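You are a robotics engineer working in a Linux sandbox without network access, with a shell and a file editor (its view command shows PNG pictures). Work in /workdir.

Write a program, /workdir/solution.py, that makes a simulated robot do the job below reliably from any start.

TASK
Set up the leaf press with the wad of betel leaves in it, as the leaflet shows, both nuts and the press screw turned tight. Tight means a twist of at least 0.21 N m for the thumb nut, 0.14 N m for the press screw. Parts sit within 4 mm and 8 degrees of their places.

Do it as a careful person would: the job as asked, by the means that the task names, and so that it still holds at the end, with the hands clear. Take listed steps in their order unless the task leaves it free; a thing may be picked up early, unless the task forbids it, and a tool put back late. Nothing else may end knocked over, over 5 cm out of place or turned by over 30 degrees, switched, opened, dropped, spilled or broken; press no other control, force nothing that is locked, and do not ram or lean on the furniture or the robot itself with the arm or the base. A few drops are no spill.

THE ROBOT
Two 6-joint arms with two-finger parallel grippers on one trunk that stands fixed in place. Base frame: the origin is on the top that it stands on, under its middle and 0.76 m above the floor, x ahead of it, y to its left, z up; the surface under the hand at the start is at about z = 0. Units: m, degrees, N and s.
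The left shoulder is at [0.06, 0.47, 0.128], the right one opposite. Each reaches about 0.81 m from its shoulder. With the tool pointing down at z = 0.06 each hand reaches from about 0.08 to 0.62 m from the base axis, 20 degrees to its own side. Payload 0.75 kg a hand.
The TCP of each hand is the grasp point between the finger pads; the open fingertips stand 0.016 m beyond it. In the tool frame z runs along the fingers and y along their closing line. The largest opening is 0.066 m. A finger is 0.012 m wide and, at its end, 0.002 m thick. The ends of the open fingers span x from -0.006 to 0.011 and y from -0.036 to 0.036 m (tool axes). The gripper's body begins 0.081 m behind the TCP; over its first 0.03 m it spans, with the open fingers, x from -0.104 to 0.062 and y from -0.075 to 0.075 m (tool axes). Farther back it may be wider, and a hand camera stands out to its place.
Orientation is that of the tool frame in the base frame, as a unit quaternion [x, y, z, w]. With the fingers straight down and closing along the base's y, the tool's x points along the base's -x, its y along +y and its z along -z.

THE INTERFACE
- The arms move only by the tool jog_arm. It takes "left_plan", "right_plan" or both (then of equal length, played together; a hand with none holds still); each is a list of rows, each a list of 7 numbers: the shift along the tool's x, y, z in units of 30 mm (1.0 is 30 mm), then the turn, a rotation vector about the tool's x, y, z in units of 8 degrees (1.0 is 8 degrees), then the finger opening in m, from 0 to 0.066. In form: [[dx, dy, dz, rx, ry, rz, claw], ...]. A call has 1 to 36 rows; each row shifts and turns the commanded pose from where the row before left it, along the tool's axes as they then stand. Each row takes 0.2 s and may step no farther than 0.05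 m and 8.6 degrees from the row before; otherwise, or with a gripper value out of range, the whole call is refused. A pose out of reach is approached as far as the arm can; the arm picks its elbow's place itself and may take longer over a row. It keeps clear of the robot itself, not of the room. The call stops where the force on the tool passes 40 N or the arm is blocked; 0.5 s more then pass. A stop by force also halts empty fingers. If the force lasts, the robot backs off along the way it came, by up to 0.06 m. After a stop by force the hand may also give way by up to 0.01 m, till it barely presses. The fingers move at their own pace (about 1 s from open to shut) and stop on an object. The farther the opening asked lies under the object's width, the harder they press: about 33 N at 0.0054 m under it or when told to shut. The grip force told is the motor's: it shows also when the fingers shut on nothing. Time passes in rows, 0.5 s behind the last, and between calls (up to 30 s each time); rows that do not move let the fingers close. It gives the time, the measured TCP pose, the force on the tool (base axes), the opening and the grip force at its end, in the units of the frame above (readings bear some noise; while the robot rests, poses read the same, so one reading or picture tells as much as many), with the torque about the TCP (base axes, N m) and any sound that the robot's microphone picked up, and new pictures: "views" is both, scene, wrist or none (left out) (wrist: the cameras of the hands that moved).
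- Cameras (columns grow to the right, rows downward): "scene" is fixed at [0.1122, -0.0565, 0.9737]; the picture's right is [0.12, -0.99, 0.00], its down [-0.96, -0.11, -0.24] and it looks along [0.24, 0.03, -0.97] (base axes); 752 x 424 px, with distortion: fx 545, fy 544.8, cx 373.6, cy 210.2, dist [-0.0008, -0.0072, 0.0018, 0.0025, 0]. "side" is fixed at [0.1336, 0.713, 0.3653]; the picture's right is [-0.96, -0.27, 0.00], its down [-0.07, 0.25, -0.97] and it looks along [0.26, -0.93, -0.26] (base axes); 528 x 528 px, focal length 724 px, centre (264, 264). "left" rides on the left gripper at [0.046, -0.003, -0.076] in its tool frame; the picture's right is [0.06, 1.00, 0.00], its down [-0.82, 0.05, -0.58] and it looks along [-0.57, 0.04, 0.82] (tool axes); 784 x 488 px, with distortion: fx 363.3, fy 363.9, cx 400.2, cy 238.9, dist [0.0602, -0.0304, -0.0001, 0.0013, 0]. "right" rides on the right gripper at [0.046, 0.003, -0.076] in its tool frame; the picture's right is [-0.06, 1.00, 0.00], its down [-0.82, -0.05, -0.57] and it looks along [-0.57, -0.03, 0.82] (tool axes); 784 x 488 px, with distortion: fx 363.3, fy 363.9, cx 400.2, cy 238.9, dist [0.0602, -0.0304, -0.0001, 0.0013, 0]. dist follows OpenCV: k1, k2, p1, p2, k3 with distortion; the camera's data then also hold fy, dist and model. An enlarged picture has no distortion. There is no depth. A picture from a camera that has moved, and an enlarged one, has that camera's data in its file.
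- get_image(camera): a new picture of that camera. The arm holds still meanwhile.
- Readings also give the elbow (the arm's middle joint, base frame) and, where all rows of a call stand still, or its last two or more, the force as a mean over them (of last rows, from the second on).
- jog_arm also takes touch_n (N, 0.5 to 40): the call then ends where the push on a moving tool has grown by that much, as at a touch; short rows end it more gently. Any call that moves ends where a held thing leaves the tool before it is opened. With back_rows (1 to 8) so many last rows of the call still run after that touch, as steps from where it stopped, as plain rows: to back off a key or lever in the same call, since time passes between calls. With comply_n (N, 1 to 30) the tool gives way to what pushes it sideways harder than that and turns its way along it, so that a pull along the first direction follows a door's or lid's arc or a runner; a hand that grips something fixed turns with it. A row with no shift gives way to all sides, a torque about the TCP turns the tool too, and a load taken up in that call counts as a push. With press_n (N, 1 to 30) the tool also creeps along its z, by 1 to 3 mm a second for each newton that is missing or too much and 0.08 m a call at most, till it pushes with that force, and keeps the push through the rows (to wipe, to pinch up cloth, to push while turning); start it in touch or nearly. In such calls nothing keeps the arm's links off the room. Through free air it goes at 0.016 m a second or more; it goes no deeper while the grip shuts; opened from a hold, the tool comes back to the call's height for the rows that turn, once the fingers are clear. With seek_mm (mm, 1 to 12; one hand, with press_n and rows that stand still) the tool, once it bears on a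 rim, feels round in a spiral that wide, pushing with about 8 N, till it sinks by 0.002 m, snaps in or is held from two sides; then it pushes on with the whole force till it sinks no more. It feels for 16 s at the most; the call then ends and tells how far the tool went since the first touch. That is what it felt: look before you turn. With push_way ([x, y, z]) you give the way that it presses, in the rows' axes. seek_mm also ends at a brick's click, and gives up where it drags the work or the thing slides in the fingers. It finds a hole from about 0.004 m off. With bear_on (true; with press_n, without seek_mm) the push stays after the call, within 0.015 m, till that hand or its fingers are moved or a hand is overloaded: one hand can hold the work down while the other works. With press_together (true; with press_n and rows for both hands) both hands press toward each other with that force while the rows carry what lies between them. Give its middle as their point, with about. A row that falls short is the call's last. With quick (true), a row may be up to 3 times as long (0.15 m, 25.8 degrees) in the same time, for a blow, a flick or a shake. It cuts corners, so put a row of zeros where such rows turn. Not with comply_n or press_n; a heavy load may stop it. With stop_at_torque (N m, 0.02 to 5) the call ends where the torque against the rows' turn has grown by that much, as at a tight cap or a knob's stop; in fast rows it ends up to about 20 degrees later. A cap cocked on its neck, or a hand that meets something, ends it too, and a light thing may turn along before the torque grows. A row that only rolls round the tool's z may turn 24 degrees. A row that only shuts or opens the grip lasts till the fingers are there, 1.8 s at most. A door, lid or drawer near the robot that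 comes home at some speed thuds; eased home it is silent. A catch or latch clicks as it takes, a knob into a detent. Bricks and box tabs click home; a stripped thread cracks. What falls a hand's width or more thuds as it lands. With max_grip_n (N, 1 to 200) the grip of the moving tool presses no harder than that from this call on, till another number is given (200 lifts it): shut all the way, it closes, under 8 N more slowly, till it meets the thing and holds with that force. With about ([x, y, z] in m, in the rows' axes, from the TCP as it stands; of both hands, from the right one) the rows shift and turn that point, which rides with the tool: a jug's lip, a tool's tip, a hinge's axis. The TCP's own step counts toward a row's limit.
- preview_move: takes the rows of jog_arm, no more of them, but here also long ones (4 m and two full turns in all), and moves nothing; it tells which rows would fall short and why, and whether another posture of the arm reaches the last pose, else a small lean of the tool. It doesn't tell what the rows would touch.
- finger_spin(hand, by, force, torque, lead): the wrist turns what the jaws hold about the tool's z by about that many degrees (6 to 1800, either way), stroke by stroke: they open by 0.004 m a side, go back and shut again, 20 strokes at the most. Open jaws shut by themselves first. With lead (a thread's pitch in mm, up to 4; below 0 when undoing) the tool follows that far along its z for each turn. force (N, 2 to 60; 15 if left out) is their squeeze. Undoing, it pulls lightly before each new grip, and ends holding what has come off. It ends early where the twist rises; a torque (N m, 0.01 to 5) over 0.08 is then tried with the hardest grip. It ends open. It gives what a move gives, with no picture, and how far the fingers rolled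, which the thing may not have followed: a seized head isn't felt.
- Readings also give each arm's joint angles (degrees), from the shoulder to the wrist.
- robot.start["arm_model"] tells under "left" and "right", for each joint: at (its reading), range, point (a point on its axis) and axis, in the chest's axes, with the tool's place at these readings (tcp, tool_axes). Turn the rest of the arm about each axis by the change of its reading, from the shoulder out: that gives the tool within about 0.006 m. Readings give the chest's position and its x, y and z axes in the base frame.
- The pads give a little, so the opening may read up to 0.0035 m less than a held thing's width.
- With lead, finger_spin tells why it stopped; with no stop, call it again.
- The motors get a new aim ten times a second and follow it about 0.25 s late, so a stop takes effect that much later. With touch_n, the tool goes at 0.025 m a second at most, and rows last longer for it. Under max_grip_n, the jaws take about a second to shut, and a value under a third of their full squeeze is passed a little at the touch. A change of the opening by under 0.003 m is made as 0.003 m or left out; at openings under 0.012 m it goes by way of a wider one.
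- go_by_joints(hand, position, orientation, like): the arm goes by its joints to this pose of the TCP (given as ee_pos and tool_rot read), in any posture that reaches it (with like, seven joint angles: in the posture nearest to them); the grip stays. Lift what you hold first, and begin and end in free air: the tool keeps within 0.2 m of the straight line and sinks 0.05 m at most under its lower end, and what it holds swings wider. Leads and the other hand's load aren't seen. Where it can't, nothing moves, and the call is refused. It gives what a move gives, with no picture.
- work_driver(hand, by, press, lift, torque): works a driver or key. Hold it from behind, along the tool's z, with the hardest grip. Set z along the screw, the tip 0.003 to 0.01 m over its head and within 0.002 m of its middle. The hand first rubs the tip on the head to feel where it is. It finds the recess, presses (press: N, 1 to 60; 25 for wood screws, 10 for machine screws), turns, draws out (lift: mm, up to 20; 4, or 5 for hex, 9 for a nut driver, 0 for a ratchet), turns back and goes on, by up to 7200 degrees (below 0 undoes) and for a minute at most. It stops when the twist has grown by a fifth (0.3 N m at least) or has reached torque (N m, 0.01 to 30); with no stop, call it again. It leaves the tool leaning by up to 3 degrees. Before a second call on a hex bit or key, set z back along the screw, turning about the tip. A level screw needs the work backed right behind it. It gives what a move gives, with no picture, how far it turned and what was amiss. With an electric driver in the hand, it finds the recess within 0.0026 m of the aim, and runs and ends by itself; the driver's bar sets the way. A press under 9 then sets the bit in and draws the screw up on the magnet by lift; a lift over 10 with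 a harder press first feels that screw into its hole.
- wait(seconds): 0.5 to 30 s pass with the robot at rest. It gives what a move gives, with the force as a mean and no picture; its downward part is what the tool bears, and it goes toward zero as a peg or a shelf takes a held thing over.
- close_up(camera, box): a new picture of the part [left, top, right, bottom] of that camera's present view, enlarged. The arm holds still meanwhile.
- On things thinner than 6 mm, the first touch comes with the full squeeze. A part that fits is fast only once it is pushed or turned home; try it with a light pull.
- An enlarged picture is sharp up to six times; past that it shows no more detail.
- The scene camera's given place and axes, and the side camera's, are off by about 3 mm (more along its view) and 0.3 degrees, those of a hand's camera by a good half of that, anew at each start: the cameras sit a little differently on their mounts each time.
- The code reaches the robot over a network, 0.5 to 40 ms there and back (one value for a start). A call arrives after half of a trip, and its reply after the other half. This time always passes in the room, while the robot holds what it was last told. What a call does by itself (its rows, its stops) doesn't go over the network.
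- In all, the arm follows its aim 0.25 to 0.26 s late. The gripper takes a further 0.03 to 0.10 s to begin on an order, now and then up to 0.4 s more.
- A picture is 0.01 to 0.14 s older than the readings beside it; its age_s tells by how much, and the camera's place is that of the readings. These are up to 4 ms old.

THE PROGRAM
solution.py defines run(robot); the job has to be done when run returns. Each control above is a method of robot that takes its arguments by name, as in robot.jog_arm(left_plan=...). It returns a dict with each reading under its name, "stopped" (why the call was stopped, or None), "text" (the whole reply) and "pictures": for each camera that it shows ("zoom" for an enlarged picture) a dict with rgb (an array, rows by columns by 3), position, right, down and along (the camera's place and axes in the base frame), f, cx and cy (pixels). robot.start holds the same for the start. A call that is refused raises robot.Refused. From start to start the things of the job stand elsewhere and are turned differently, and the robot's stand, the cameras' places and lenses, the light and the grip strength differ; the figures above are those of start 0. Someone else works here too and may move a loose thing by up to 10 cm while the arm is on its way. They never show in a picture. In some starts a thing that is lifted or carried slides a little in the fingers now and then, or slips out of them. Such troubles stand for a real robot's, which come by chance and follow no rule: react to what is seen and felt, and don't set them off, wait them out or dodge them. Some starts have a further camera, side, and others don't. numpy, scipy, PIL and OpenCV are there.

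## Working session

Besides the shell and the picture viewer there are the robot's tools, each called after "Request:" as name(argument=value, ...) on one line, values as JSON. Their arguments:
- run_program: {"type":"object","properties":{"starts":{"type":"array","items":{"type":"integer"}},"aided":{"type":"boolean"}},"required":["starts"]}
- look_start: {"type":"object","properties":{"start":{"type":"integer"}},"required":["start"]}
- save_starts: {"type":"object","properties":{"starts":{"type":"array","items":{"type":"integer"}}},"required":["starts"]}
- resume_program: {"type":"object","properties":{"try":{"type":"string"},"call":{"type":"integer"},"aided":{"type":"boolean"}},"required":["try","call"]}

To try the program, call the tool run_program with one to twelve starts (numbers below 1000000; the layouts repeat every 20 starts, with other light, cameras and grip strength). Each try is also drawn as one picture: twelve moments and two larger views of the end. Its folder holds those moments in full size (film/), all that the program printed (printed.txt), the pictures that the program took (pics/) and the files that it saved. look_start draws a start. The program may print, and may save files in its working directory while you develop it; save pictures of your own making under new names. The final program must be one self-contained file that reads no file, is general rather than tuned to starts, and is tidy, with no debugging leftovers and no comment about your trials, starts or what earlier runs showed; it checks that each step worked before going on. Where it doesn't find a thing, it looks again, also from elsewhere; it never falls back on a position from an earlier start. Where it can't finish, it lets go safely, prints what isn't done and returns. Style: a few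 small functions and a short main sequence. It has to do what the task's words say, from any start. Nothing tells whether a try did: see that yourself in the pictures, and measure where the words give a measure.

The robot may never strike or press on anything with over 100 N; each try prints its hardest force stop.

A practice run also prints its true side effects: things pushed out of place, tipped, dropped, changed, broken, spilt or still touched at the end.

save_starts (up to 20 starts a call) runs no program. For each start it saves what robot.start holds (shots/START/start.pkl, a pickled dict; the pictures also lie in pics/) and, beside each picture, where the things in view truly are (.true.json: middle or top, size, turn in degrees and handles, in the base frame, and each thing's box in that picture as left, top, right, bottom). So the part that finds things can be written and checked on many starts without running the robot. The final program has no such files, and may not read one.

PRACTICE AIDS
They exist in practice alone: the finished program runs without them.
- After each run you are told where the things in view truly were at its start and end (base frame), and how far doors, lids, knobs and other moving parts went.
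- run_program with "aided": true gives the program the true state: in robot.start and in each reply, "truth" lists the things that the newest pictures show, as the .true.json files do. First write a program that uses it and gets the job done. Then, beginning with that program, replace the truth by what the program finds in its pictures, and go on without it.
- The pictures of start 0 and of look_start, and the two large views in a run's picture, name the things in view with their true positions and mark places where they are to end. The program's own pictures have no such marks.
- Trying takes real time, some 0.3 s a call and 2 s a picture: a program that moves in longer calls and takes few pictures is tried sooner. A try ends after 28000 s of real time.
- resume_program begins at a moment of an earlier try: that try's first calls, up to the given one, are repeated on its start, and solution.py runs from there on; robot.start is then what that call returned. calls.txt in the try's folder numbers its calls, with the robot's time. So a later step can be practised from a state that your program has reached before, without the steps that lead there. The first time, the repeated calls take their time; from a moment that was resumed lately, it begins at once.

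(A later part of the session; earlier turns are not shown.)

View /workdir/v/a.png

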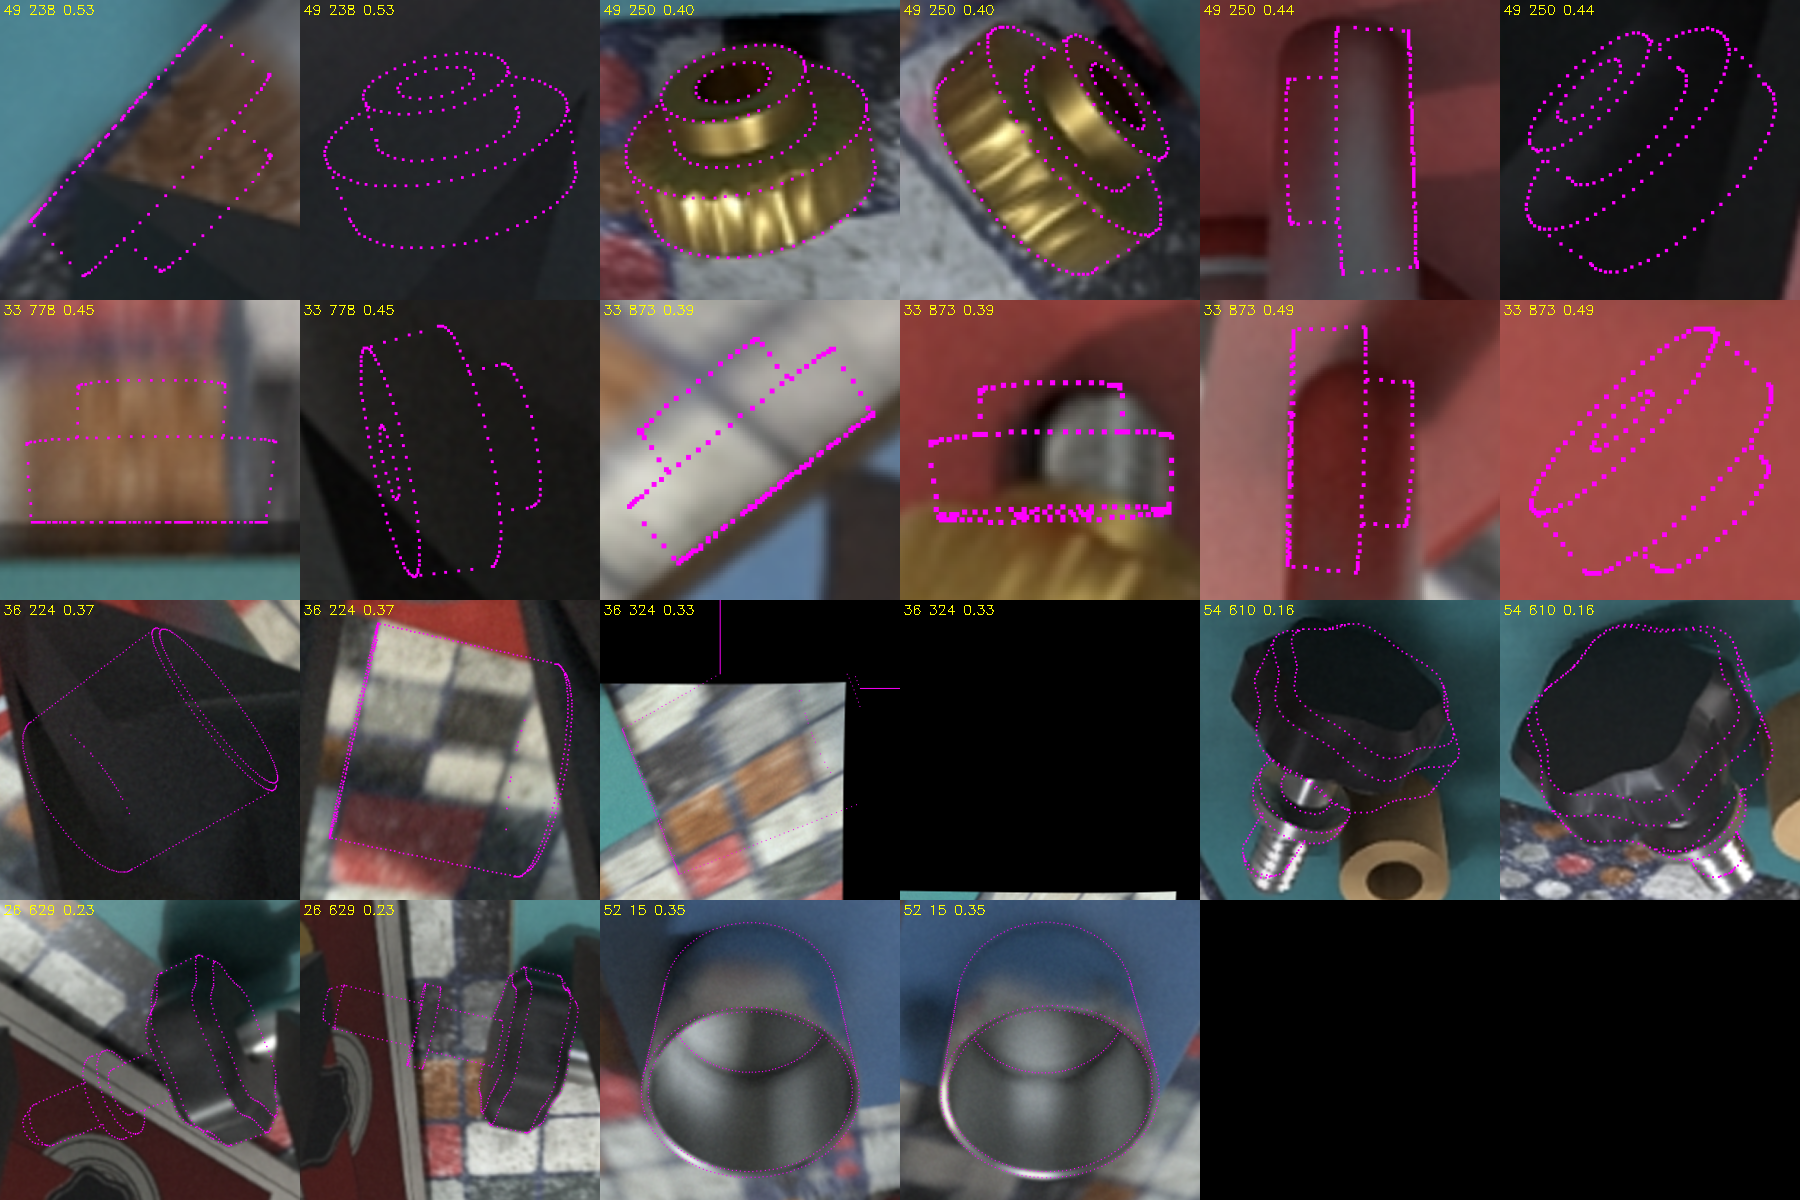

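```bash
cd /workdir && ls && wc -l src/* && cat src/a_cam.py src/b_map.py src/c_kin.py src/d_shape.py
```

```text
__pycache__
build.sh
dev.py
ed.py
exp
lg
mk_set.py
mont.py
pics
py
rs
runs
shots
solution.py
src
start0
t_begin.py
t_body.py
t_body2.py
t_body3.py
t_cal1.py
t_cal2.py
t_col.py
t_det.py
t_det2.py
t_dim.py
t_dim2.py
t_dim3.py
t_fin.py
t_fin2.py
t_force.py
t_fr.py
t_fr2.py
t_fr3.py
t_fr4.py
t_fr5.py
t_hist.py
t_hy.py
t_insp.py
t_isum.py
t_learn.py
t_loc.py
t_mask.py
t_n1.py
t_n2.py
t_n3.py
t_n4.py
t_n5.py
t_plan.py
t_reach.py
t_reach2.py
t_s1.py
t_s2.py
t_s3.py
t_s4.py
t_s5.py
t_s6.py
t_s7.py
t_s8.py
t_s9.py
t_scr.py
t_show.py
t_stat.py
t_stud.py
t_stud2.py
t_stud3.py
t_tmp.py
t_wad.py
t_why.py
t_why2.py
tab.py
v
  108 src/a_cam.py
  114 src/b_map.py
   52 src/c_kin.py
  116 src/d_shape.py
   42 src/e_parts.py
  212 src/f_find.py
   68 src/f_fit.py
   52 src/f_room.py
  241 src/g_arm.py
  170 src/h_plan.py
  224 src/i_bench.py
  260 src/j_job.py
 1659 total
import copy

import numpy as np
import cv2
from scipy.optimize import least_squares
from scipy.spatial.transform import Rotation

UP = np.array([0.0, 0.0, 1.0])
SPINS = np.radians(np.arange(0, 360, 15))


def unit(v):
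    v = np.asarray(v, float)
    return v / np.linalg.norm(v, axis=-1, keepdims=True)


def rot(v):
    return cv2.Rodrigues(np.asarray(v, float))[0]


def rotvec(R):
    return Rotation.from_matrix(R).as_rotvec()


def pose(R=None, p=(0, 0, 0)):
    T = np.eye(4)
    T[:3, :3] = np.eye(3) if R is None else R
    T[:3, 3] = p
    return T


def inv(T):
    return pose(T[:3, :3].T, -T[:3, :3].T @ T[:3, 3])


def apply(T, P):
    return np.asarray(P) @ T[:3, :3].T + T[:3, 3]


def nudge(T, x):
    return pose(rot(x[3:6]) @ T[:3, :3], T[:3, 3] + x[:3])


def near(spot, reach):
    return lambda P: np.linalg.norm(P[..., :2] - spot[:2], axis=-1) < reach


def blur(img, sigma):
    return cv2.GaussianBlur(img, (0, 0), sigma)


def disc(r):
    return cv2.getStructuringElement(cv2.MORPH_ELLIPSE, (2 * r + 1, 2 * r + 1))


def grey_of(rgb):
    """The colour that a grey of middle brightness has in this picture."""
    c = np.log(blur(rgb.astype(np.float32), 1.5)[::4, ::4].reshape(-1, 3) + 8)
    c = c[c[:, 1] > np.percentile(c[:, 1], 35)]
    tint = c - c[:, 1:2]
    middle = np.median(tint, axis=0)
    for width in (0.15, 0.1, 0.07, 0.07):
        middle = np.average(tint, axis=0, weights=np.exp(-0.5 * ((tint - middle) ** 2).sum(axis=1) / width ** 2) + 1e-9)
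    return np.exp(middle + np.percentile(c[:, 1], 35))


class View:
    """A picture without distortion, and the camera's pose T."""

    def __init__(self, pic, white=None):
        self.K = np.array([[pic["f"], 0, pic["cx"]], [0, pic.get("fy", pic["f"]), pic["cy"]], [0, 0, 1.0]])
        self.rgb = np.ascontiguousarray(pic["rgb"])
        self.free = np.full(self.rgb.shape[:2], 255, np.uint8)
        if "dist" in pic:
            self.rgb, self.free = (cv2.undistort(a, self.K, np.asarray(pic["dist"], float)) for a in (self.rgb, self.free))
        self.free = cv2.erode(self.free, disc(3), borderValue=0)
        axes = np.array([pic["right"], pic["down"], pic["along"]], float).T
        self.T = self.told = pose(Rotation.from_matrix(axes).as_matrix(), pic["position"])
        self.white = grey_of(self.rgb) if white is None else white
        self.slopes = self.greens = None

    @property
    def eye(self):
        return self.T[:3, 3]

    def shows(self, point, border=0):
        uv = self.project(point)
        return bool(np.all(uv > border) and np.all(uv < np.array(self.free.shape[::-1]) - border))

    def project(self, P, T=None):
        q = apply(inv(self.T if T is None else T), P)
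        return (q[..., :2] / np.maximum(q[..., 2:], 1e-3)) * self.K[[0, 1], [0, 1]] + self.K[:2, 2]

    def cover(self, P, margin, T=None):
        """Takes the convex outline of these points out of the usable part of the picture."""
        hull = cv2.convexHull(np.clip(self.project(P, T), -9000, 9000).astype(np.int32))
        cv2.fillConvexPoly(self.free, hull, 0)
        cv2.polylines(self.free, [hull], True, 0, max(1, int(2 * margin)))

    def ortho(self, img, corner, size, step, z=0.0, T=None):
        Ti = inv(self.T if T is None else T)
        plane = np.array([[step, 0, corner[0]], [0, step, corner[1]], [0, 0, z], [0, 0, 1]])
        return cv2.warpPerspective(img, self.K @ Ti[:3] @ plane, size, flags=cv2.INTER_LINEAR | cv2.WARP_INVERSE_MAP)


def gap(A, B):
    """Shift and turn that take pose B to pose A."""
    return np.r_[A[:3, 3] - B[:3, 3], rotvec(A[:3, :3] @ B[:3, :3].T)]
def pattern(rgb, ok, fine, wide):
    """Band-passed brightness with even contrast, blind to light, colour cast and what is not ok."""
    w = ok.astype(np.float32)
    g = np.log(rgb.astype(np.float32).mean(axis=2) + 12)
    mean = lambda a, s: blur(a * w, s) / (blur(w, s) + 1e-4)
    band = (mean(g, fine) - mean(g, wide)) * w
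    energy = np.sqrt(mean(band * band, 2 * wide))
    return band / (energy + 0.03), energy


def peak(score):
    """Place (column, row) and height of the highest score, between pixels; None if it lies on the border."""
    _, top, _, (u, v) = cv2.minMaxLoc(score)
    if not (0 < u < score.shape[1] - 1 and 0 < v < score.shape[0] - 1):
        return None
    s = score[v - 1:v + 2, u - 1:u + 2].astype(float)
    g = np.array([s[1, 2] - s[1, 0], s[2, 1] - s[0, 1]]) / 2
    xy = (s[2, 2] + s[0, 0] - s[0, 2] - s[2, 0]) / 4
    H = np.array([[s[1, 0] + s[1, 2] - 2 * top, xy], [xy, s[0, 1] + s[2, 1] - 2 * top]])
    sharp = np.linalg.eigvalsh(-H)
    if sharp[0] < 0.12 * sharp[1] or sharp[1] <= 0:
        return None
    return np.array([u, v]) - np.clip(np.linalg.solve(H, g), -1, 1), top


class Cloth:
    """The table top as the scene camera shows it; a hand camera finds its true pose on this pattern."""
    CORNER, SIZE, STEP = (-0.06, -0.56), (780, 1120), 0.001

    def __init__(self, views, things):
        total, weight = 0, 1e-6
        for view in views:
            w = (cv2.erode(self.flat(view, view.free), disc(1)) == 255) * view.K[0, 0] ** 6
            total, weight = total + self.flat(view, view.rgb) * w[..., None], weight + w
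        self.rgb = (total / weight[..., None]).astype(np.uint8)
        self.ok = weight > 1
        bare = copy.copy(views[0])
        bare.free = bare.free.copy()
        for thing in things:
            for piece in thing.shape.pieces:
                bare.cover(apply(thing.T, piece), 2)
        plain, empty = self.plain(), self.flat(bare, bare.free) == 255
        self.dishes = np.argwhere(plain & empty)[:, ::-1] * self.STEP + self.CORNER
        self.ok &= empty & (cv2.dilate(cv2.morphologyEx(plain, cv2.MORPH_CLOSE, disc(20)), disc(10)) == 0)
        small = cv2.resize(self.rgb, None, fx=0.5, fy=0.5, interpolation=cv2.INTER_AREA)
        self.layers = {1: (pattern(self.rgb, self.ok, 1.0, 4)[0], self.ok),
                       2: (pattern(small, self.ok[::2, ::2], 1.0, 6)[0], self.ok[::2, ::2])}

    def plain(self):
        """Where large things without the pattern lie: boards, plates, the leaflet, the arms."""
        rough = pattern(self.rgb, self.ok, 0.8, 2)[1]
        calm = cv2.morphologyEx((rough < 0.3 * np.median(rough[self.ok])).astype(np.uint8), cv2.MORPH_OPEN, disc(2))
        mask = np.zeros_like(calm)
        for outline in cv2.findContours(calm, cv2.RETR_EXTERNAL, cv2.CHAIN_APPROX_SIMPLE)[0]:
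            if cv2.contourArea(outline) > 500:
                cv2.drawContours(mask, [outline], -1, 1, -1)
        return mask

    def flat(self, view, img):
        return view.ortho(img, self.CORNER, self.SIZE, self.STEP)

    def matches(self, view, T, level, half, reach, least):
        """Pairs of a point on the table and the pixel that shows it."""
        ref, ref_ok = self.layers[level]
        step = self.STEP * level
        corner = np.array(self.CORNER) + (level - 1) * self.STEP / 2
        soft = blur(view.rgb, max(0.3, 0.4 * step * view.K[0, 0] / T[2, 3] * 0.8))
        img = view.ortho(soft, corner, ref.shape[::-1], step, T=T)
        ok = view.ortho(view.free, corner, ref.shape[::-1], step, T=T) == 255
        v, u = np.mgrid[:ref.shape[0], :ref.shape[1]]
        dx, dy = corner[0] + u * step - T[0, 3], corner[1] + v * step - T[1, 3]
        ok &= (np.hypot(dx, dy) < 2.2 * T[2, 3]) & (dx * T[0, 2] + dy * T[1, 2] > T[2, 3] * T[2, 2])
        cur, energy = pattern(img, ok, 1.0, 2 + 2 * level)
        full = cv2.blur((ok & ref_ok if reach < 8 else ok).astype(np.float32), (2 * half + 1,) * 2) > (0.97 if level == 1 else 0.75)
        use = full & (energy > 0.035)
        apart = max(half // 2, int(np.sqrt(use.sum() / 260)))
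        m, points, pixels = half + reach, [], []
        for r, c in zip(*np.nonzero(use & (u % apart == 0) & (v % apart == 0))):
            if m <= r < ref.shape[0] - m and m <= c < ref.shape[1] - m:
                found = peak(cv2.matchTemplate(ref[r - m:r + m + 1, c - m:c + m + 1],
                                               cur[r - half:r + half + 1, c - half:c + half + 1], cv2.TM_CCOEFF_NORMED))
                if found and found[1] > least:
                    points.append([*(corner + (found[0] - reach + (c, r)) * step), 0])
                    pixels.append([*(corner + np.array([c, r]) * step), 0])
        return np.reshape(points, (-1, 3)), view.project(np.reshape(pixels, (-1, 3)), T)

    def turn_to_fit(self, view, guess):
        """Pairs of points and pixels that agree on one turn of the camera, from a guess that may be some degrees off."""
        P, uv = self.matches(view, guess, 2, 10, int(np.clip(120 * guess[2, 3], 16, 32)), 0.45)
        rays = unit(np.c_[(uv - view.K[:2, 2]) / view.K[[0, 1], [0, 1]], np.ones(len(uv))]) @ guess[:3, :3].T
        aims, best = unit(P - guess[:3, 3]), []
        for pair in np.random.default_rng(0).integers(len(P), size=(150, 2)) if len(P) else ():
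            if rays[pair[0]] @ rays[pair[1]] < 0.995:
                turn = Rotation.align_vectors(aims[pair], rays[pair])[0]
                agree = np.flatnonzero(np.linalg.norm(turn.apply(rays) - aims, axis=1) < 0.025)
                if len(agree) > len(best) and turn.magnitude() < 0.25:
                    best = agree
        return P[best], uv[best]

    def locate(self, view, guess, rough):
        """The camera's true pose, its covariance and the number of spots that bear it out; None if lost."""
        stages = [(0.002, 2, 8, 6), (0.001, 1, 11, 4)] * rough + [(0.0005, 1, 11, 3), (0.0002, 0, 0, 0)]
        x, (P, uv) = np.zeros(6), self.turn_to_fit(view, guess) if rough else self.matches(view, guess, 1, 11, 6, 0.6)
        for noise, level, half, reach in stages:
            if len(P) < 6:
                return None
            scale = view.K[0, 0] * noise / np.linalg.norm(P - guess[:3, 3], axis=1)[:, None]
            miss = lambda x: np.r_[((view.project(P, nudge(guess, x)) - uv) / scale).ravel(), x[:3] / 0.012, x[3:] / 0.15]
            result = least_squares(miss, x, loss="cauchy", x_scale=0.01)
            x = result.x
            if level:
                P, uv = self.matches(view, nudge(guess, x), level, half, reach, 0.6)
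        good = (np.linalg.norm(result.fun[:-6].reshape(-1, 2), axis=1) < 2.5).sum()
        return (nudge(guess, x), 9 * np.linalg.inv(result.jac.T @ result.jac), good) if good >= 10 else None
def turn_z(a):
    return np.array([[np.cos(a), -np.sin(a), 0], [np.sin(a), np.cos(a), 0], [0, 0, 1]])


def turn_y(a):
    return np.array([[np.cos(a), 0, np.sin(a)], [0, 1, 0], [-np.sin(a), 0, np.cos(a)]])


def spun(T, angle):
    return T @ pose(turn_z(angle))


def lifted(T, height):
    return pose(T[:3, :3], T[:3, 3] + UP * height)


def backed(T, distance):
    return T @ pose(p=(0, 0, -distance))


class Linkage:
    """The arm's kinematics in radians, with the elbow up and the wrist bent one way.
    errors: of the six joints' zeros, of the shoulder's place and tilt, and of the hand's place on the wrist."""
    UPPER, FORE, HAND = np.array([0.0595, 0, 0.3]), 0.3, 0.1997
    KINK = np.arctan2(UPPER[0], UPPER[2])
    LIMITS = np.radians([[-170, -100, 14, -165, 12, -168], [170, 68, 170, 165, 123, 168]])

    def __init__(self, shoulder, errors=np.zeros(14)):
        self.shoulder, self.errors = shoulder, errors
        self.base = pose(rot([*errors[9:11], 0]), shoulder + errors[6:9])
        self.hand = errors[11:] + UP * self.HAND

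    def forward(self, q):
        q = q + self.errors[:6]
        waist = turn_z(q[0])
        fore = waist @ turn_y(q[1] + q[2]) @ turn_z(q[3])
        R = fore @ turn_y(q[4]) @ turn_z(q[5])
        return self.base @ pose(R, waist @ turn_y(q[1]) @ self.UPPER + fore[:, 2] * self.FORE + R @ self.hand)

    def solve(self, T):
        """Joint angles for this pose; where it is too far, those of the stretched arm."""
        T = inv(self.base) @ T
        w, upper = T[:3, 3] - T[:3, :3] @ self.hand, np.linalg.norm(self.UPPER)
        bend = np.arccos(min(1, max(-1, (w @ w - upper ** 2 - self.FORE ** 2) / (2 * upper * self.FORE))))
        lean = np.arctan2(np.hypot(*w[:2]), w[2]) - np.arctan2(self.FORE * np.sin(bend), upper + self.FORE * np.cos(bend))
        q = [np.arctan2(w[1], w[0]), lean - self.KINK, bend + self.KINK]
        M = (turn_z(q[0]) @ turn_y(q[1] + q[2])).T @ T[:3, :3]
        return np.array(q + [np.arctan2(M[1, 2], M[0, 2]), np.arctan2(np.hypot(*M[:2, 2]), M[2, 2]), np.arctan2(M[2, 1], -M[2, 0])]) - self.errors[:6]

    def spare(self, q):
        """How far each joint is from its nearer limit."""
        return np.minimum(q - self.LIMITS[0], self.LIMITS[1] - q)
BOX_EDGES = [np.roll(np.diag([1, a, b]), axis, axis=1) for axis in range(3) for a in (1, -1) for b in (1, -1)]


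class Shape:
    """Turned pieces (x of the axis, outline of (radius, z) points) and boxes (lowest corner, highest corner), in mm.
    From the height lobed on, a piece has six lobes. Of a soft shape, and of a well rounded box, only the outline shows."""

    def __init__(self, turned, boxes=(), rounding=0.5, lobed=np.inf, soft=False):
        self.rounding, self.lobed, self.soft = rounding / 1000, lobed / 1000, soft
        self.turned = [(x / 1000, np.array(outline, float) / 1000) for x, outline in turned]
        self.boxes = np.array(boxes, float).reshape(-1, 2, 3) / 1000
        self.tables = []
        for _, outline in self.turned:
            table = np.zeros((1200, 200), np.uint8)
            cv2.fillPoly(table, [np.round((outline + (0, 0.1)) * 4000).astype(np.int32)], 1)
            self.tables.append(cv2.erode(table, disc(1)) > 0)
        self.skin, self.pieces = np.vstack(self.surfaces(0.001)), self.surfaces(0.006)
        self.points = np.vstack(self.pieces)
        self.middle = UP * self.points[:, 2].max() / 2

    def swell(self, angle, z):
        return 1 + 0.072 * np.cos(6 * angle) * (z >= self.lobed)

    def ring(self, x, r, z, angles):
        r = r * self.swell(angles, z)
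        return np.c_[x + r * np.cos(angles), r * np.sin(angles), z + 0 * angles]

    def surfaces(self, spacing):
        """Points all over each piece."""
        pieces = []
        for x, outline in self.turned:
            a = np.linspace(0, 2 * np.pi, 8 + int(2 * np.pi * outline[:, 0].max() / spacing))
            steps = np.vstack([outline[:1]] + [between(p, q, spacing) for p, q in zip(outline, outline[1:])])
            pieces.append(np.vstack([self.ring(x, r, z, a) for r, z in steps]))
        return pieces + [frustum((*lo[:2], *hi[:2], lo[2]), (*lo[:2], *hi[:2], hi[2]), spacing) for lo, hi in self.boxes]

    def inside(self, P):
        row = np.clip((P[..., 2] + 0.1) * 4000 + 0.5, 0, 1199).astype(int)
        hit = np.zeros(P.shape[:-1], bool)
        for (x, _), table in zip(self.turned, self.tables):
            r = np.hypot(P[..., 0] - x, P[..., 1])
            if self.lobed < np.inf:
                r /= self.swell(np.arctan2(P[..., 1], P[..., 0]), P[..., 2])
            hit |= table[row, np.minimum(r * 4000 + 0.5, 199).astype(int)]
        for lo, hi in self.boxes:
            hit |= np.square(P - np.clip(P, lo + self.rounding, hi - self.rounding)).sum(axis=-1) < (self.rounding - 3e-4) ** 2
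        return hit

    def hides(self, P, eye, reach=0.09):
        steps = 0.0008 + reach * np.linspace(0, 1, 48) ** 1.6
        return self.inside(P[:, None] + unit(eye - P)[:, None] * steps[:, None]).any(axis=1)

    def facing(self, x, low, high, angles, eye):
        """Above zero where the band between two points of an outline faces the eye."""
        at, on = (self.ring(x, *(low + high) / 2, angles + step) for step in (0, 0.001))
        return (np.cross(on - at, self.ring(x, *high, angles) - at) * (eye - at)).sum(axis=1)

    def edges(self, eye, spacing):
        """Points on the edges and outlines that the eye sees, and their tangents."""
        points, tangents, lines = [], [], []
        for x, outline in self.turned:
            for i in np.flatnonzero(outline[:, 0] > 0):
                a = np.linspace(0, 2 * np.pi, max(12, int(2 * np.pi * outline[i, 0] / spacing)), endpoint=False)
                if self.soft:
                    a = a[self.facing(x, *outline[i - 1:i + 1], a, eye) * self.facing(x, *outline[i:i + 2], a, eye) < 0]
                points.append(self.ring(x, *outline[i], a))
                tangents.append(unit(self.ring(x, *outline[i], a + 0.001) - points[-1]))
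            for low, high in zip(outline, outline[1:]):
                if high[1] - low[1] > 0.003 and low[0] > 0:
                    a = np.linspace(0, 2 * np.pi, 49)
                    f = self.facing(x, low, high, a, eye)
                    i = np.flatnonzero(f[:-1] * f[1:] < 0)
                    a = a[i] + a[1] * f[i] / (f[i] - f[i + 1])
                    lines += zip(self.ring(x, *low, a), self.ring(x, *high, a))
        for lo, hi in self.boxes:
            half = (hi - lo) / 2 - self.rounding
            for along, a, b in BOX_EDGES:
                at = (lo + hi) / 2 + half * (a + b)
                u, v = (eye - at) @ a, (eye - at) @ b
                if u * v < 0 or (u > 0 and self.rounding < 0.002):
                    at += self.rounding * unit(abs(v) * a + abs(u) * b if u * v < 0 else a + b)
                    lines.append((at - half * along, at + half * along))
        for a, b in np.array(lines):
            n = max(1, int(np.linalg.norm(b - a) / spacing))
            points.append(a + (b - a) * ((np.arange(n) + 0.5) / n)[:, None])
            tangents.append(np.tile(unit(b - a), (n, 1)))
        points, tangents = np.vstack(points), np.vstack(tangents)
        seen = ~self.hides(points, eye)
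        return points[seen], tangents[seen]


class Detail:
    """The edges of a shape close around one point of it."""
    lobed = np.inf

    def __init__(self, shape, middle):
        self.shape, self.middle = shape, middle

    def edges(self, eye, spacing):
        points, tangents = self.shape.edges(eye, spacing / 2)
        close = np.linalg.norm(points - self.middle, axis=1) < 0.016
        return points[close], tangents[close]


def between(a, b, spacing):
    a, b = np.asarray(a, float), np.asarray(b, float)
    return np.linspace(a, b, 2 + int(np.abs(b - a).max() / spacing))


def frustum(first, last, spacing):
    """Points on the body between two level rectangles, each given as (x0, y0, x1, y1, z)."""
    points, layers = [], between(first, last, spacing)
    for i, (x0, y0, x1, y1, z) in enumerate(layers):
        grid = np.stack(np.meshgrid(between(x0, x1, spacing), between(y0, y1, spacing), z), axis=-1)[:, :, 0]
        points += [grid.reshape(-1, 3)] if i in (0, len(layers) - 1) else [grid[0], grid[-1], grid[:, 0], grid[:, -1]]
    return np.vstack(points)
```

```bash
cd /workdir && cat src/e_parts.py src/f_find.py src/f_fit.py
```

```text
POST_X = 62.0
BOARD = ((-160, -52.5, 0), (160, 52.5, 8))
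POST = [(0, 16), (7.2, 16), (7.2, 118), (4, 118), (4, 141.7), (2.8, 143), (0, 143)]
SHAPES = {
    "blue board": Shape([], [BOARD]),
    "teal board": Shape([(75, [(13, 8), (13, 34), (6.5, 34)])], [BOARD] + [((x - 4, -48, 8), (x + 4, -8, 18)) for x in (-30, -110)]),
    "frame": Shape([(0, [(34, 16), (34, 22.5), (31, 22.5), (31, 16)]), (POST_X, POST), (-POST_X, POST)], [((-85, -48, 3), (85, 48, 16))], 4.5),
    "beaker": Shape([(0, [(0, 0), (27.5, 0), (29, 1.5), (29, 52), (27.3, 51.2), (27.3, 2), (0, 2)])]),
    "basket": Shape([(0, [(0, 0), (22, 0), (24.3, 3), (24.3, 30), (31, 30), (31, 33), (24.3, 33), (24.3, 49), (22.1, 47), (22.1, 2), (0, 2)])]),
    "wad": Shape([(0, [(0, 0), (14.6, 0), (15.6, 4), (15.6, 12), (14.8, 17.7), (0, 17.7)])], soft=True),
    "piston": Shape([(0, [(0, 0), (19, 0), (20.4, 1), (20.4, 8.8), (8, 12), (8, 44.3), (0, 44.3)])]),
    "crossbar": Shape([(0, [(12, 11), (12, 14), (7.6, 14)]), (POST_X, [(4.8, 11)]), (-POST_X, [(4.8, 11)])], [((-80, -15, 0.5), (80, 15, 11))], 1),
    "nut": Shape([(0, [(4.2, 0), (8, 0), (8, 5.8), (13.65, 5.8), (13.02, 14), (4.2, 14)])]),
    "screw": Shape([(0, [(0, 0), (4, 0), (5.8, 3.5), (5.8, 24), (11, 24), (11, 28), (6, 28), (6, 46), (17.6, 46), (20.35, 49), (20.35, 59),
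                         (17.6, 62), (0, 62)])], lobed=46),
}


class Fingers:
    """The outlines of the two finger ends in the tool frame."""
    LINES = np.array([[(7.5, 0, 16.9), (-0.7, 0, 16.9)], [(-1.7, 0, 16.9), (-16.7, 4.1, -25)], [(8.5, 4.2, 14), (14.6, 15.8, -15)]]) / 1000
    WEDGE = np.array([(-1.7, 0, 17), (8.5, 0, 17), (8.5, 3, 17), (-21, 5, -36), (19, 5, -36), (19, 24, -36), (-21, 24, -36)]) / 1000
    ROOT = np.array([(x, y, z) for x in (-22, 30) for y in (5, 26) for z in (-42, -66)]) / 1000
    lobed, middle = np.inf, np.zeros(3)

    def __init__(self, opening):
        self.both = lambda P: [(P + (0, opening / 2, 0)) * (1, side, 1) for side in (1, -1)]

    def edges(self, eye, spacing):
        lines = np.vstack(self.both(self.LINES))
        a, b = np.repeat(lines, 14, axis=0).transpose(1, 0, 2)
        return a + (b - a) * np.tile(np.linspace(0.1, 1, 14), len(lines))[:, None], unit(b - a)


FINGER = np.vstack([frustum((-3, 0, 9.5, 3, 17), (-21, 5, 19, 24, -36), 4), frustum((-21, 5, 19, 24, -36), (-22, 5, 30, 26, -75), 8)]) / 1000
BODY = np.vstack([frustum((x0, -y, x1, y, z0), (x0, -y, x1, y, z1), 9) for x0, x1, y, z0, z1 in
                  ((-25, 25, 75, -75, -112), (25, 64, 14, -74, -102), (-106, -25, 35, -105, -145), (-38, 38, 42, -112, -240))]) / 1000


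def hand_points(opening):
    finger = FINGER + (0, opening / 2, 0)
    return np.vstack([finger, finger * (1, -1, 1), BODY])
def above(x, low, high):
    return np.clip((x - low) / (high - low), 0, 1)


def colour_share(rgb, white, colour):
    """How well each pixel has the named colour, from 0 to 1."""
    c = np.log((rgb.astype(np.float32) + 8) / white.astype(np.float32))
    red, blue, light = c[..., 0] - c[..., 1], c[..., 2] - c[..., 1], c.mean(axis=-1)
    plain = lambda: above(np.hypot(red, blue), 0.35, 0.18)
    return {
        "blue": lambda: above(blue, 0.08, 0.18) * above(blue - red, 0.25, 0.4),
        "teal": lambda: above(red, -0.15, -0.28) * above(abs(blue), 0.25, 0.15),
        "red": lambda: above(red, 0.15, 0.35) * above(red + 2 * blue, -0.4, -0.1),
        "green": lambda: above(red, -0.05, -0.15) * above(blue, -0.08, -0.2),
        "brass": lambda: np.maximum(above(blue, -0.28, -0.42) * above(abs(red), 0.55, 0.35), 0.8 * above(rgb[..., :2].min(axis=-1), 225, 245)),
        "white": lambda: plain() * above(light, -0.2, 0.3),
        "black": lambda: above(np.hypot(red, blue), 0.45, 0.25) * above(light, -0.25, -0.7),
        "steel": plain,
    }[colour]()


def greens(view):
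    """The same view, showing only how green each pixel is."""
    if view.greens is None:
        c = np.log((blur(view.rgb.astype(np.float32), 0.7) + 8) / view.white)
        share = above(c[..., 0] - c[..., 1], 0.05, -0.05) * above(c[..., 2] - c[..., 1], 0.06, -0.1)
        view.greens = copy.copy(view)
        view.greens.rgb, view.greens.slopes = np.dstack([share * 120 + 60] * 3).astype(np.uint8), None
    return view.greens


# kind: the radius of the circle that it shows from above and the height of that, the tilts it may stand at, the angles it may have fallen by,
# and its colours, each between two heights on it
LOOKS = {
    "frame": (0, 0.007, (0,), (), [("red", 0, 0.0155)]),
    "crossbar": (0, 0.016, (0, 30, -30, 55, -55, 90, -90), (90,), [("red", 0, 0.0111)]),
    "basket": (0.0232, 0.049, (17,), (76, 180), [("steel", 0, 1)]),
    "beaker": (0.0282, 0.052, (13,), (90,), [("steel", 0, 1)]),
    "piston": (0.0204, 0.0088, (17,), (109,), [("white", 0, 1)]),
    "wad": (0.0153, 0.0177, (), (90,), [("green", 0, 1)]),
    "screw": (0.019, 0.016, (), (90, 71, 180), [("black", 0.046, 0.061), ("steel", 0, 0.045)]),
    "nut": (0.0133, 0.014, (15, 45), (90, 180), [("brass", 0, 1)]),
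}
AREA = (0.04, -0.47), (560, 900), 0.001
ON_TABLE = np.array([0.01, 0.01, 1e-4, 1e-4, 1e-4, 0.1])
LOOSE = np.array([0.01, 0.01, 0.005, 0.2, 0.2, 0.2])


def mosaic(views, z, area=AREA):
    """The pictures laid on the level plane at height z, the sharpest on top; and where they show it."""
    total, weight = 0, 1e-9
    for view in views:
        w = (cv2.erode(view.ortho(view.free, *area, z), disc(1)) == 255) * np.float32(view.K[0, 0] / 500) ** 6
        total, weight = total + view.ortho(view.rgb, *area, z) * w[..., None], weight + w
    return (total / weight[..., None]).astype(np.uint8), weight > 1e-6


def changes(view, before):
    """Tells of points whether the two pictures of the fixed camera differ there."""
    change = np.log((blur(view.rgb, 1) + 15.0) / (blur(before.rgb, 1) + 15.0))
    mask = (blur(abs(change - np.median(change, axis=(0, 1))).max(axis=2), 1.5) > 0.17).astype(np.uint8)
    mask = cv2.morphologyEx(mask, cv2.MORPH_CLOSE, disc(3))
    return lambda P: sample(mask, view.project(P)) > 0


def find_board(kind, views):
    rgb, _ = mosaic(views, 0.008)
    mask = cv2.morphologyEx((colour_share(blur(rgb, 1), views[0].white, kind.split()[0]) > 0.5).astype(np.uint8), cv2.MORPH_OPEN, disc(5))
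    outlines = cv2.findContours(cv2.morphologyEx(mask, cv2.MORPH_CLOSE, disc(25)), cv2.RETR_EXTERNAL, cv2.CHAIN_APPROX_SIMPLE)[0]
    if not outlines:
        return None
    corners = cv2.boxPoints(cv2.minAreaRect(max(outlines, key=cv2.contourArea))) * AREA[2] + AREA[0]
    along = max(corners[1] - corners[0], corners[2] - corners[1], key=np.linalg.norm)
    short = max(0, 0.32 - np.linalg.norm(along)) / 2
    tries = [pose(turn_z(np.arctan2(along[1], along[0]) + half), (*(corners.mean(axis=0) + unit(along) * shift), 0))
             for half in (0, np.pi) for shift in (-short, short)]
    T, found, _ = max((fit(SHAPES[kind], T, views, ON_TABLE, (0.004, 0.002, 0.001)) for T in tries), key=lambda result: result[1])
    return T if found > 0.2 else None


class Level:
    """The pictures on one level plane, to search it for flat figures where that is allowed."""
    V, U = np.mgrid[-110:111, -110:111] * AREA[2]

    def __init__(self, views, z, allowed):
        v, u = np.mgrid[:AREA[1][1], :AREA[1][0]]
        P = np.dstack([u * AREA[2] + AREA[0][0], v * AREA[2] + AREA[0][1], u * 0 + z])
        rgb, ok = mosaic(views, z)
        use = ok & allowed(P)
        x, y, w, h = cv2.boundingRect(cv2.dilate(use.astype(np.uint8), np.ones(self.U.shape, np.uint8)) if use.any() else u.astype(np.uint8))
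        self.P, self.use, ok, img = (a[y:y + h, x:x + w] for a in (P, use, ok, blur(rgb.astype(np.float32), 1)))
        gx, gy = (cv2.Scharr(img, cv2.CV_32F, *way) / (32 * (blur(img.mean(axis=2), 3)[..., None] + 25)) for way in ((1, 0), (0, 1)))
        xx, yy, xy = ((a * b).sum(axis=2) for a, b in ((gx, gx), (gy, gy), (gx, gy)))
        scale = cv2.erode(ok.astype(np.uint8), disc(4)) / (xx + yy + 0.05 ** 2)
        self.grain, self.colour = ((xx - yy) * scale, 2 * xy * scale), lambda name: colour_share(img, views[0].white, name) * ok

    @staticmethod
    def mean(img, where, factor=1):
        return cv2.filter2D(img.astype(np.float32), -1, (where * factor / where.sum()).astype(np.float32))

    def edge(self, where, normal):
        return self.mean(self.grain[0], where, np.cos(2 * normal)) + self.mean(self.grain[1], where, np.sin(2 * normal))

    def circle(self, radius, colour):
        r, share = np.hypot(self.U, self.V), self.colour(colour)
        score = self.edge(np.exp(-0.5 * ((r - radius) / 0.0015) ** 2), np.arctan2(self.V, self.U))
        return score + 0.5 * self.mean(share, r < radius) - 0.2 * self.mean(share, abs(r - radius - 0.008) < 0.004)

    def turned(self, yaw):
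        return self.U * np.cos(yaw) + self.V * np.sin(yaw), abs(self.V * np.cos(yaw) - self.U * np.sin(yaw))

    def slabs(self, kind, count):
        """For each of the spots where a red rectangle of its size lies, the poses that the frame or the crossbar may have there."""
        red, yaws, half = self.colour("red"), np.radians(np.arange(0, 180, 5)), SHAPES[kind].boxes[0, 1]
        outside = [np.maximum(abs(along) - half[0], across - half[1]) for along, across in map(self.turned, yaws)]
        scores = np.array([self.mean(red, (by < 0) & (by > -0.02)) - 0.7 * self.mean(red, abs(by - 0.006) < 0.005) for by in outside])
        for at in self.peaks(scores.max(axis=0), count):
            turns = [turn_z(yaws[scores[:, at[0], at[1]].argmax()]) @ rot([np.radians(roll), 0, 0]) for roll in LOOKS[kind][2]]
            yield [pose(R, self.P[at] - R @ (x, y, half[2] / 2) - UP * half[2] / 2) for R in turns for x in (0, 0.006, -0.006) for y in (0, 0.004, -0.004)]

    def lying_screw(self, yaw, black, steel):
        along, across = self.turned(yaw)
        knob, shaft = (abs(along) < 0.007) & (across < 0.018), (abs(along + 0.033) < 0.02)
        sides = shaft * np.exp(-0.5 * ((across - 0.0058) / 0.001) ** 2)
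        ends = (across < 0.018) * np.exp(-0.5 * ((abs(along) - 0.008) / 0.002) ** 2)
        return (self.edge(sides, yaw + np.pi / 2) + 0.4 * self.edge(ends, yaw) + 0.5 * self.mean(black, knob)
                + self.mean(steel, shaft & (across < 0.005)) * 0.5 - 0.3 * self.mean(steel, shaft & (abs(across - 0.012) < 0.004)))

    def screws(self, count):
        """For each of the blackest spots, the poses that a screw with its knob there may have: lying, and on its head."""
        yaws, black, steel = np.radians(np.arange(0, 360, 10)), self.colour("black"), self.colour("steel")
        scores = np.array([self.lying_screw(yaw, black, steel) for yaw in yaws])
        for at in self.peaks(blur(black * self.use, 7), count):
            around = near(self.P[at], 0.018)(self.P)
            spots, best = self.P[around][scores[:, around].argmax(axis=1)], scores[:, around].max(axis=1)
            tops = np.argsort(-best * (best >= np.maximum(np.roll(best, 1), np.roll(best, -1))))[:3]
            turns = [(spots[i], turn_z(yaws[i] + a) @ turn_y(b)) for i in tops for a in (0, 0.2, -0.2) for b in np.radians([90, 71])]
            yield [pose(R, spot - R[:, 2] * back + UP * rise) for spot, R in turns for back, rise in ((0.054, 0.007), (0.05, 0.004), (0.058, 0))]
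            yield [pose(turn_y(np.pi), self.P[at] + (x, y, 0.044)) for x in np.linspace(-0.012, 0.012, 5) for y in np.linspace(-0.012, 0.012, 5)]

    def peaks(self, score, count):
        rows, columns = np.nonzero((score == cv2.dilate(score, disc(7))) & self.use)
        best = np.argsort(-score[rows, columns])[:count]
        return list(zip(rows[best], columns[best]))


def resting(kind, angle, yaw, point):
    """The part tipped by angle and turned by yaw, with its middle over the point and its underside at the point's height."""
    R = turn_z(yaw) @ rot(np.radians(angle) * np.eye(3)[int(kind != "crossbar")])
    return pose(R, point - np.r_[(R @ SHAPES[kind].middle)[:2], (SHAPES[kind].points @ R[2]).min()])


def fallen_poses(kind, eye, point):
    """The poses that the part may have fallen into, with its middle in line with the point as the eye sees it."""
    poses = [resting(kind, angle, yaw, UP * 0.004) for angle in LOOKS[kind][3] for yaw in SPINS[:1 if angle == 180 else None]]
    ray, middles = point - eye, [apply(T, SHAPES[kind].middle) for T in poses]
    return [pose(T[:3, :3], T[:3, 3] - m + point + ray * (m - point)[2] / ray[2]) for T, m in zip(poses, middles)]


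def guesses(kind, views, allowed, count, fallen=False):
    """For each of the likeliest spots in these pictures from one eye, the poses that the part may have there."""
    radius, height, tilts, _, ((colour, _, _), *_) = LOOKS[kind]
    level = Level(views, height + 0.006, allowed)
    if colour == "red":
        return list(level.slabs(kind, count))
    if colour == "black":
        return list(level.screws(count))
    turns = [np.eye(3)] + [rot(np.radians(a) * turn_z(b)[0]) for a in tilts for b in np.arange(6) * np.pi / 3]
    found = [[pose(R, level.P[at] - R[:, 2] * height) for R in turns] for at in level.peaks(level.circle(radius, colour), count)]
    if fallen:
        blobs = blur((level.colour(colour) + (colour == "steel")) * level.use, 400 * radius)
        found += [fallen_poses(kind, views[0].eye, level.P[at]) for at in level.peaks(blobs, 2 * count)]
    return found


def coloured(kind, T, views, others=()):
    """The share of the part's visible surface that has its colours."""
    shape, shares = SHAPES[kind], []
    for colour, low, high in LOOKS[kind][-1]:
        P = shape.points[(shape.points[:, 2] >= low) & (shape.points[:, 2] <= high)]
        P = P[np.linspace(0, len(P) - 1, 120).astype(int)]
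        for view in views:
            Q = apply(T, P[~shape.hides(P, apply(inv(T), view.eye))])
            if len(Q) and view.shows(T[:3, 3], -100):
                seen = sample(view.free, view.project(Q)[None])[0] == 255
                for other, place in others:
                    seen &= ~other.hides(apply(inv(place), Q), apply(inv(place), view.eye), 0.16)
                shares += list(colour_share(sample(view.rgb, view.project(Q)[None])[0], view.white, colour)[seen])
    return np.mean(shares) if shares else 0


def refit(kind, T, views, spread, widths, others=()):
    """The part's pose near T, a score for how well it fits the pictures, and the share of it that is in sight.
    The wad's soft outline tells nothing of its tilt."""
    shown = views
    if kind == "wad":
        shown, spread = views + [greens(view) for view in views], spread * (1, 1, 0.3, 0.003, 0.003, 1)
    turns = (0, -0.35, 0.35) if kind == "screw" and widths[0] > 0.002 else (0,)
    T, found, sight = max((fit(SHAPES[kind], spun(T, turn), shown, spread, widths, others) for turn in turns), key=lambda result: result[1])
    return T, found * min(1, 0.5 + sight) * (0.35 + 0.65 * coloured(kind, T, views, others) if kind in LOOKS else 1), sight


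def best_fit(kind, tries, views, others=(), spread=None):
    """Of these guesses, the pose that fits the pictures best, its score, and the share of it that is in sight."""
    spread = (ON_TABLE if kind == "frame" or "board" in kind else LOOSE) if spread is None else spread
    fine = np.clip(min(0.8 * np.linalg.norm(view.eye - tries[0][:3, 3]) / view.K[0, 0] for view in views), 0.0003, 0.001)
    if len(tries) > 15:
        tries = sorted(tries, key=lambda T: -refit(kind, T, views[:1], spread, (0.003,), others)[1])[:10]
    for widths, count in (((0.003, 0.0015), 4), ((0.0015, 0.0008, fine, fine), 1)):
        results = sorted((refit(kind, T, views, spread, widths, others) for T in tries), key=lambda result: -result[1])
        tries = [T for T, _, _ in results[:count]]
    return results[0]
def sample(img, uv):
    uv = uv.astype(np.float32)
    return cv2.remap(img, uv[..., 0], uv[..., 1], cv2.INTER_LINEAR)


def slopes(view):
    if view.slopes is None:
        img = blur(view.rgb.astype(np.float32), 0.8)
        level = blur(img.mean(axis=2), 3)[..., None] + 25
        view.slopes = [cv2.Scharr(img, cv2.CV_32F, *way) / (32 * level) for way in ((1, 0), (0, 1))]
    return view.slopes


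def edge_marks(view, shape, T, width, others):
    """Per model edge point: how it moves across the edge with the pose, and the picture's edges near it."""
    eye = view.eye
    pixel = np.linalg.norm(T[:3, 3] - eye) / view.K[0, 0]
    P, tangent = shape.edges(apply(inv(T), eye), max(3 * pixel, 0.0015, width / 2))
    P, tangent = apply(T, P), tangent @ T[:3, :3].T
    uv = view.project(P)
    keep = sample(view.free, uv[None])[0] == 255
    for other, place in others:
        keep &= ~other.hides(apply(inv(place), P), apply(inv(place), eye), 0.16)
    if keep.sum() < 6:
        return None
    P, tangent, uv = P[keep], tangent[keep], uv[keep]
    along = unit(view.project(P + 1e-4 * tangent) - uv + 1e-12)
    normal = along[:, ::-1] * (1, -1)
    G = np.stack([((view.project(P + 1e-5 * e) - uv) * normal).sum(axis=1) * 1e5 for e in np.eye(3)], axis=1)
    sigma = max(width / pixel, 0.9)
    t = np.arange(-np.ceil(2.5 * sigma) - 1, np.ceil(2.5 * sigma) + 2)
    spots = uv[:, None] + normal[:, None] * t[:, None]
    gx, gy = (sum(sample(g, spots + k * along[:, None]) for k in (-1.2, 0, 1.2)) / 3 for g in slopes(view))
    across, aside = (np.linalg.norm(gx * n[:, None, :1] + gy * n[:, None, 1:], axis=2) for n in (normal, along))
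    a, b, c = across[:, :-2], across[:, 1:-1], across[:, 2:]
    strength = b ** 2 / (b ** 2 + 6 * aside[:, 1:-1] ** 2 + 0.045 ** 2) * ((b >= a) & (b > c))
    strength *= sample(view.free, spots[:, 1:-1]) == 255
    offset = t[1:-1] + np.clip(0.5 * (c - a) / (2 * b - a - c + 1e-9), -0.5, 0.5)
    return np.c_[G, np.cross(P - T[:3, 3], G)], offset, strength, sigma, keep.mean(), uv


def fit(shape, T, views, spread, widths=(0.002, 0.001, 0.0005, 0.0003), others=(), about=None):
    """Lays the shape's edges on the pictures' edges. spread: how far each of the six pose values may be off; lobes turn freely.
    Gives the pose, the share of the edges that were found, and the share that was in sight."""
    about, binds = T if about is None else about, np.eye(6)
    if shape.lobed < np.inf:
        binds[3:, 3:] -= 0.95 * np.outer(T[:3, 2], T[:3, 2])
    stiff = binds @ np.diag(1 / np.square(spread)) @ binds
    found = sight = 0.0
    views = [view for view in views if view.shows(apply(T, shape.middle), -0.3 * view.free.shape[0])]
    for width in widths:
        marks = [m for m in (edge_marks(view, shape, T, width, others) for view in views) if m]
        if not marks:
            return T, 0.0, 0.0
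        x, away = np.zeros(6), gap(T, about)
        for _ in range(5):
            H, g, hits = stiff.copy(), -stiff @ (away + x), []
            for J, offset, strength, sigma, *_ in marks:
                miss = offset - (J @ x)[:, None]
                w = strength * np.exp(-0.5 * (miss / sigma) ** 2)
                weight = 1 / (w.sum(axis=1) + 0.15) / (2.5 * sigma) ** 2
                H += J.T @ (J * (w.sum(axis=1) * weight)[:, None])
                g += J.T @ ((w * miss).sum(axis=1) * weight)
                hits.append(w.max(axis=1))
            x += np.linalg.solve(H, g)
        T = nudge(T, x)
        found, sight = np.concatenate(hits).mean(), max(m[4] for m in marks)
    return T, found, sight
```

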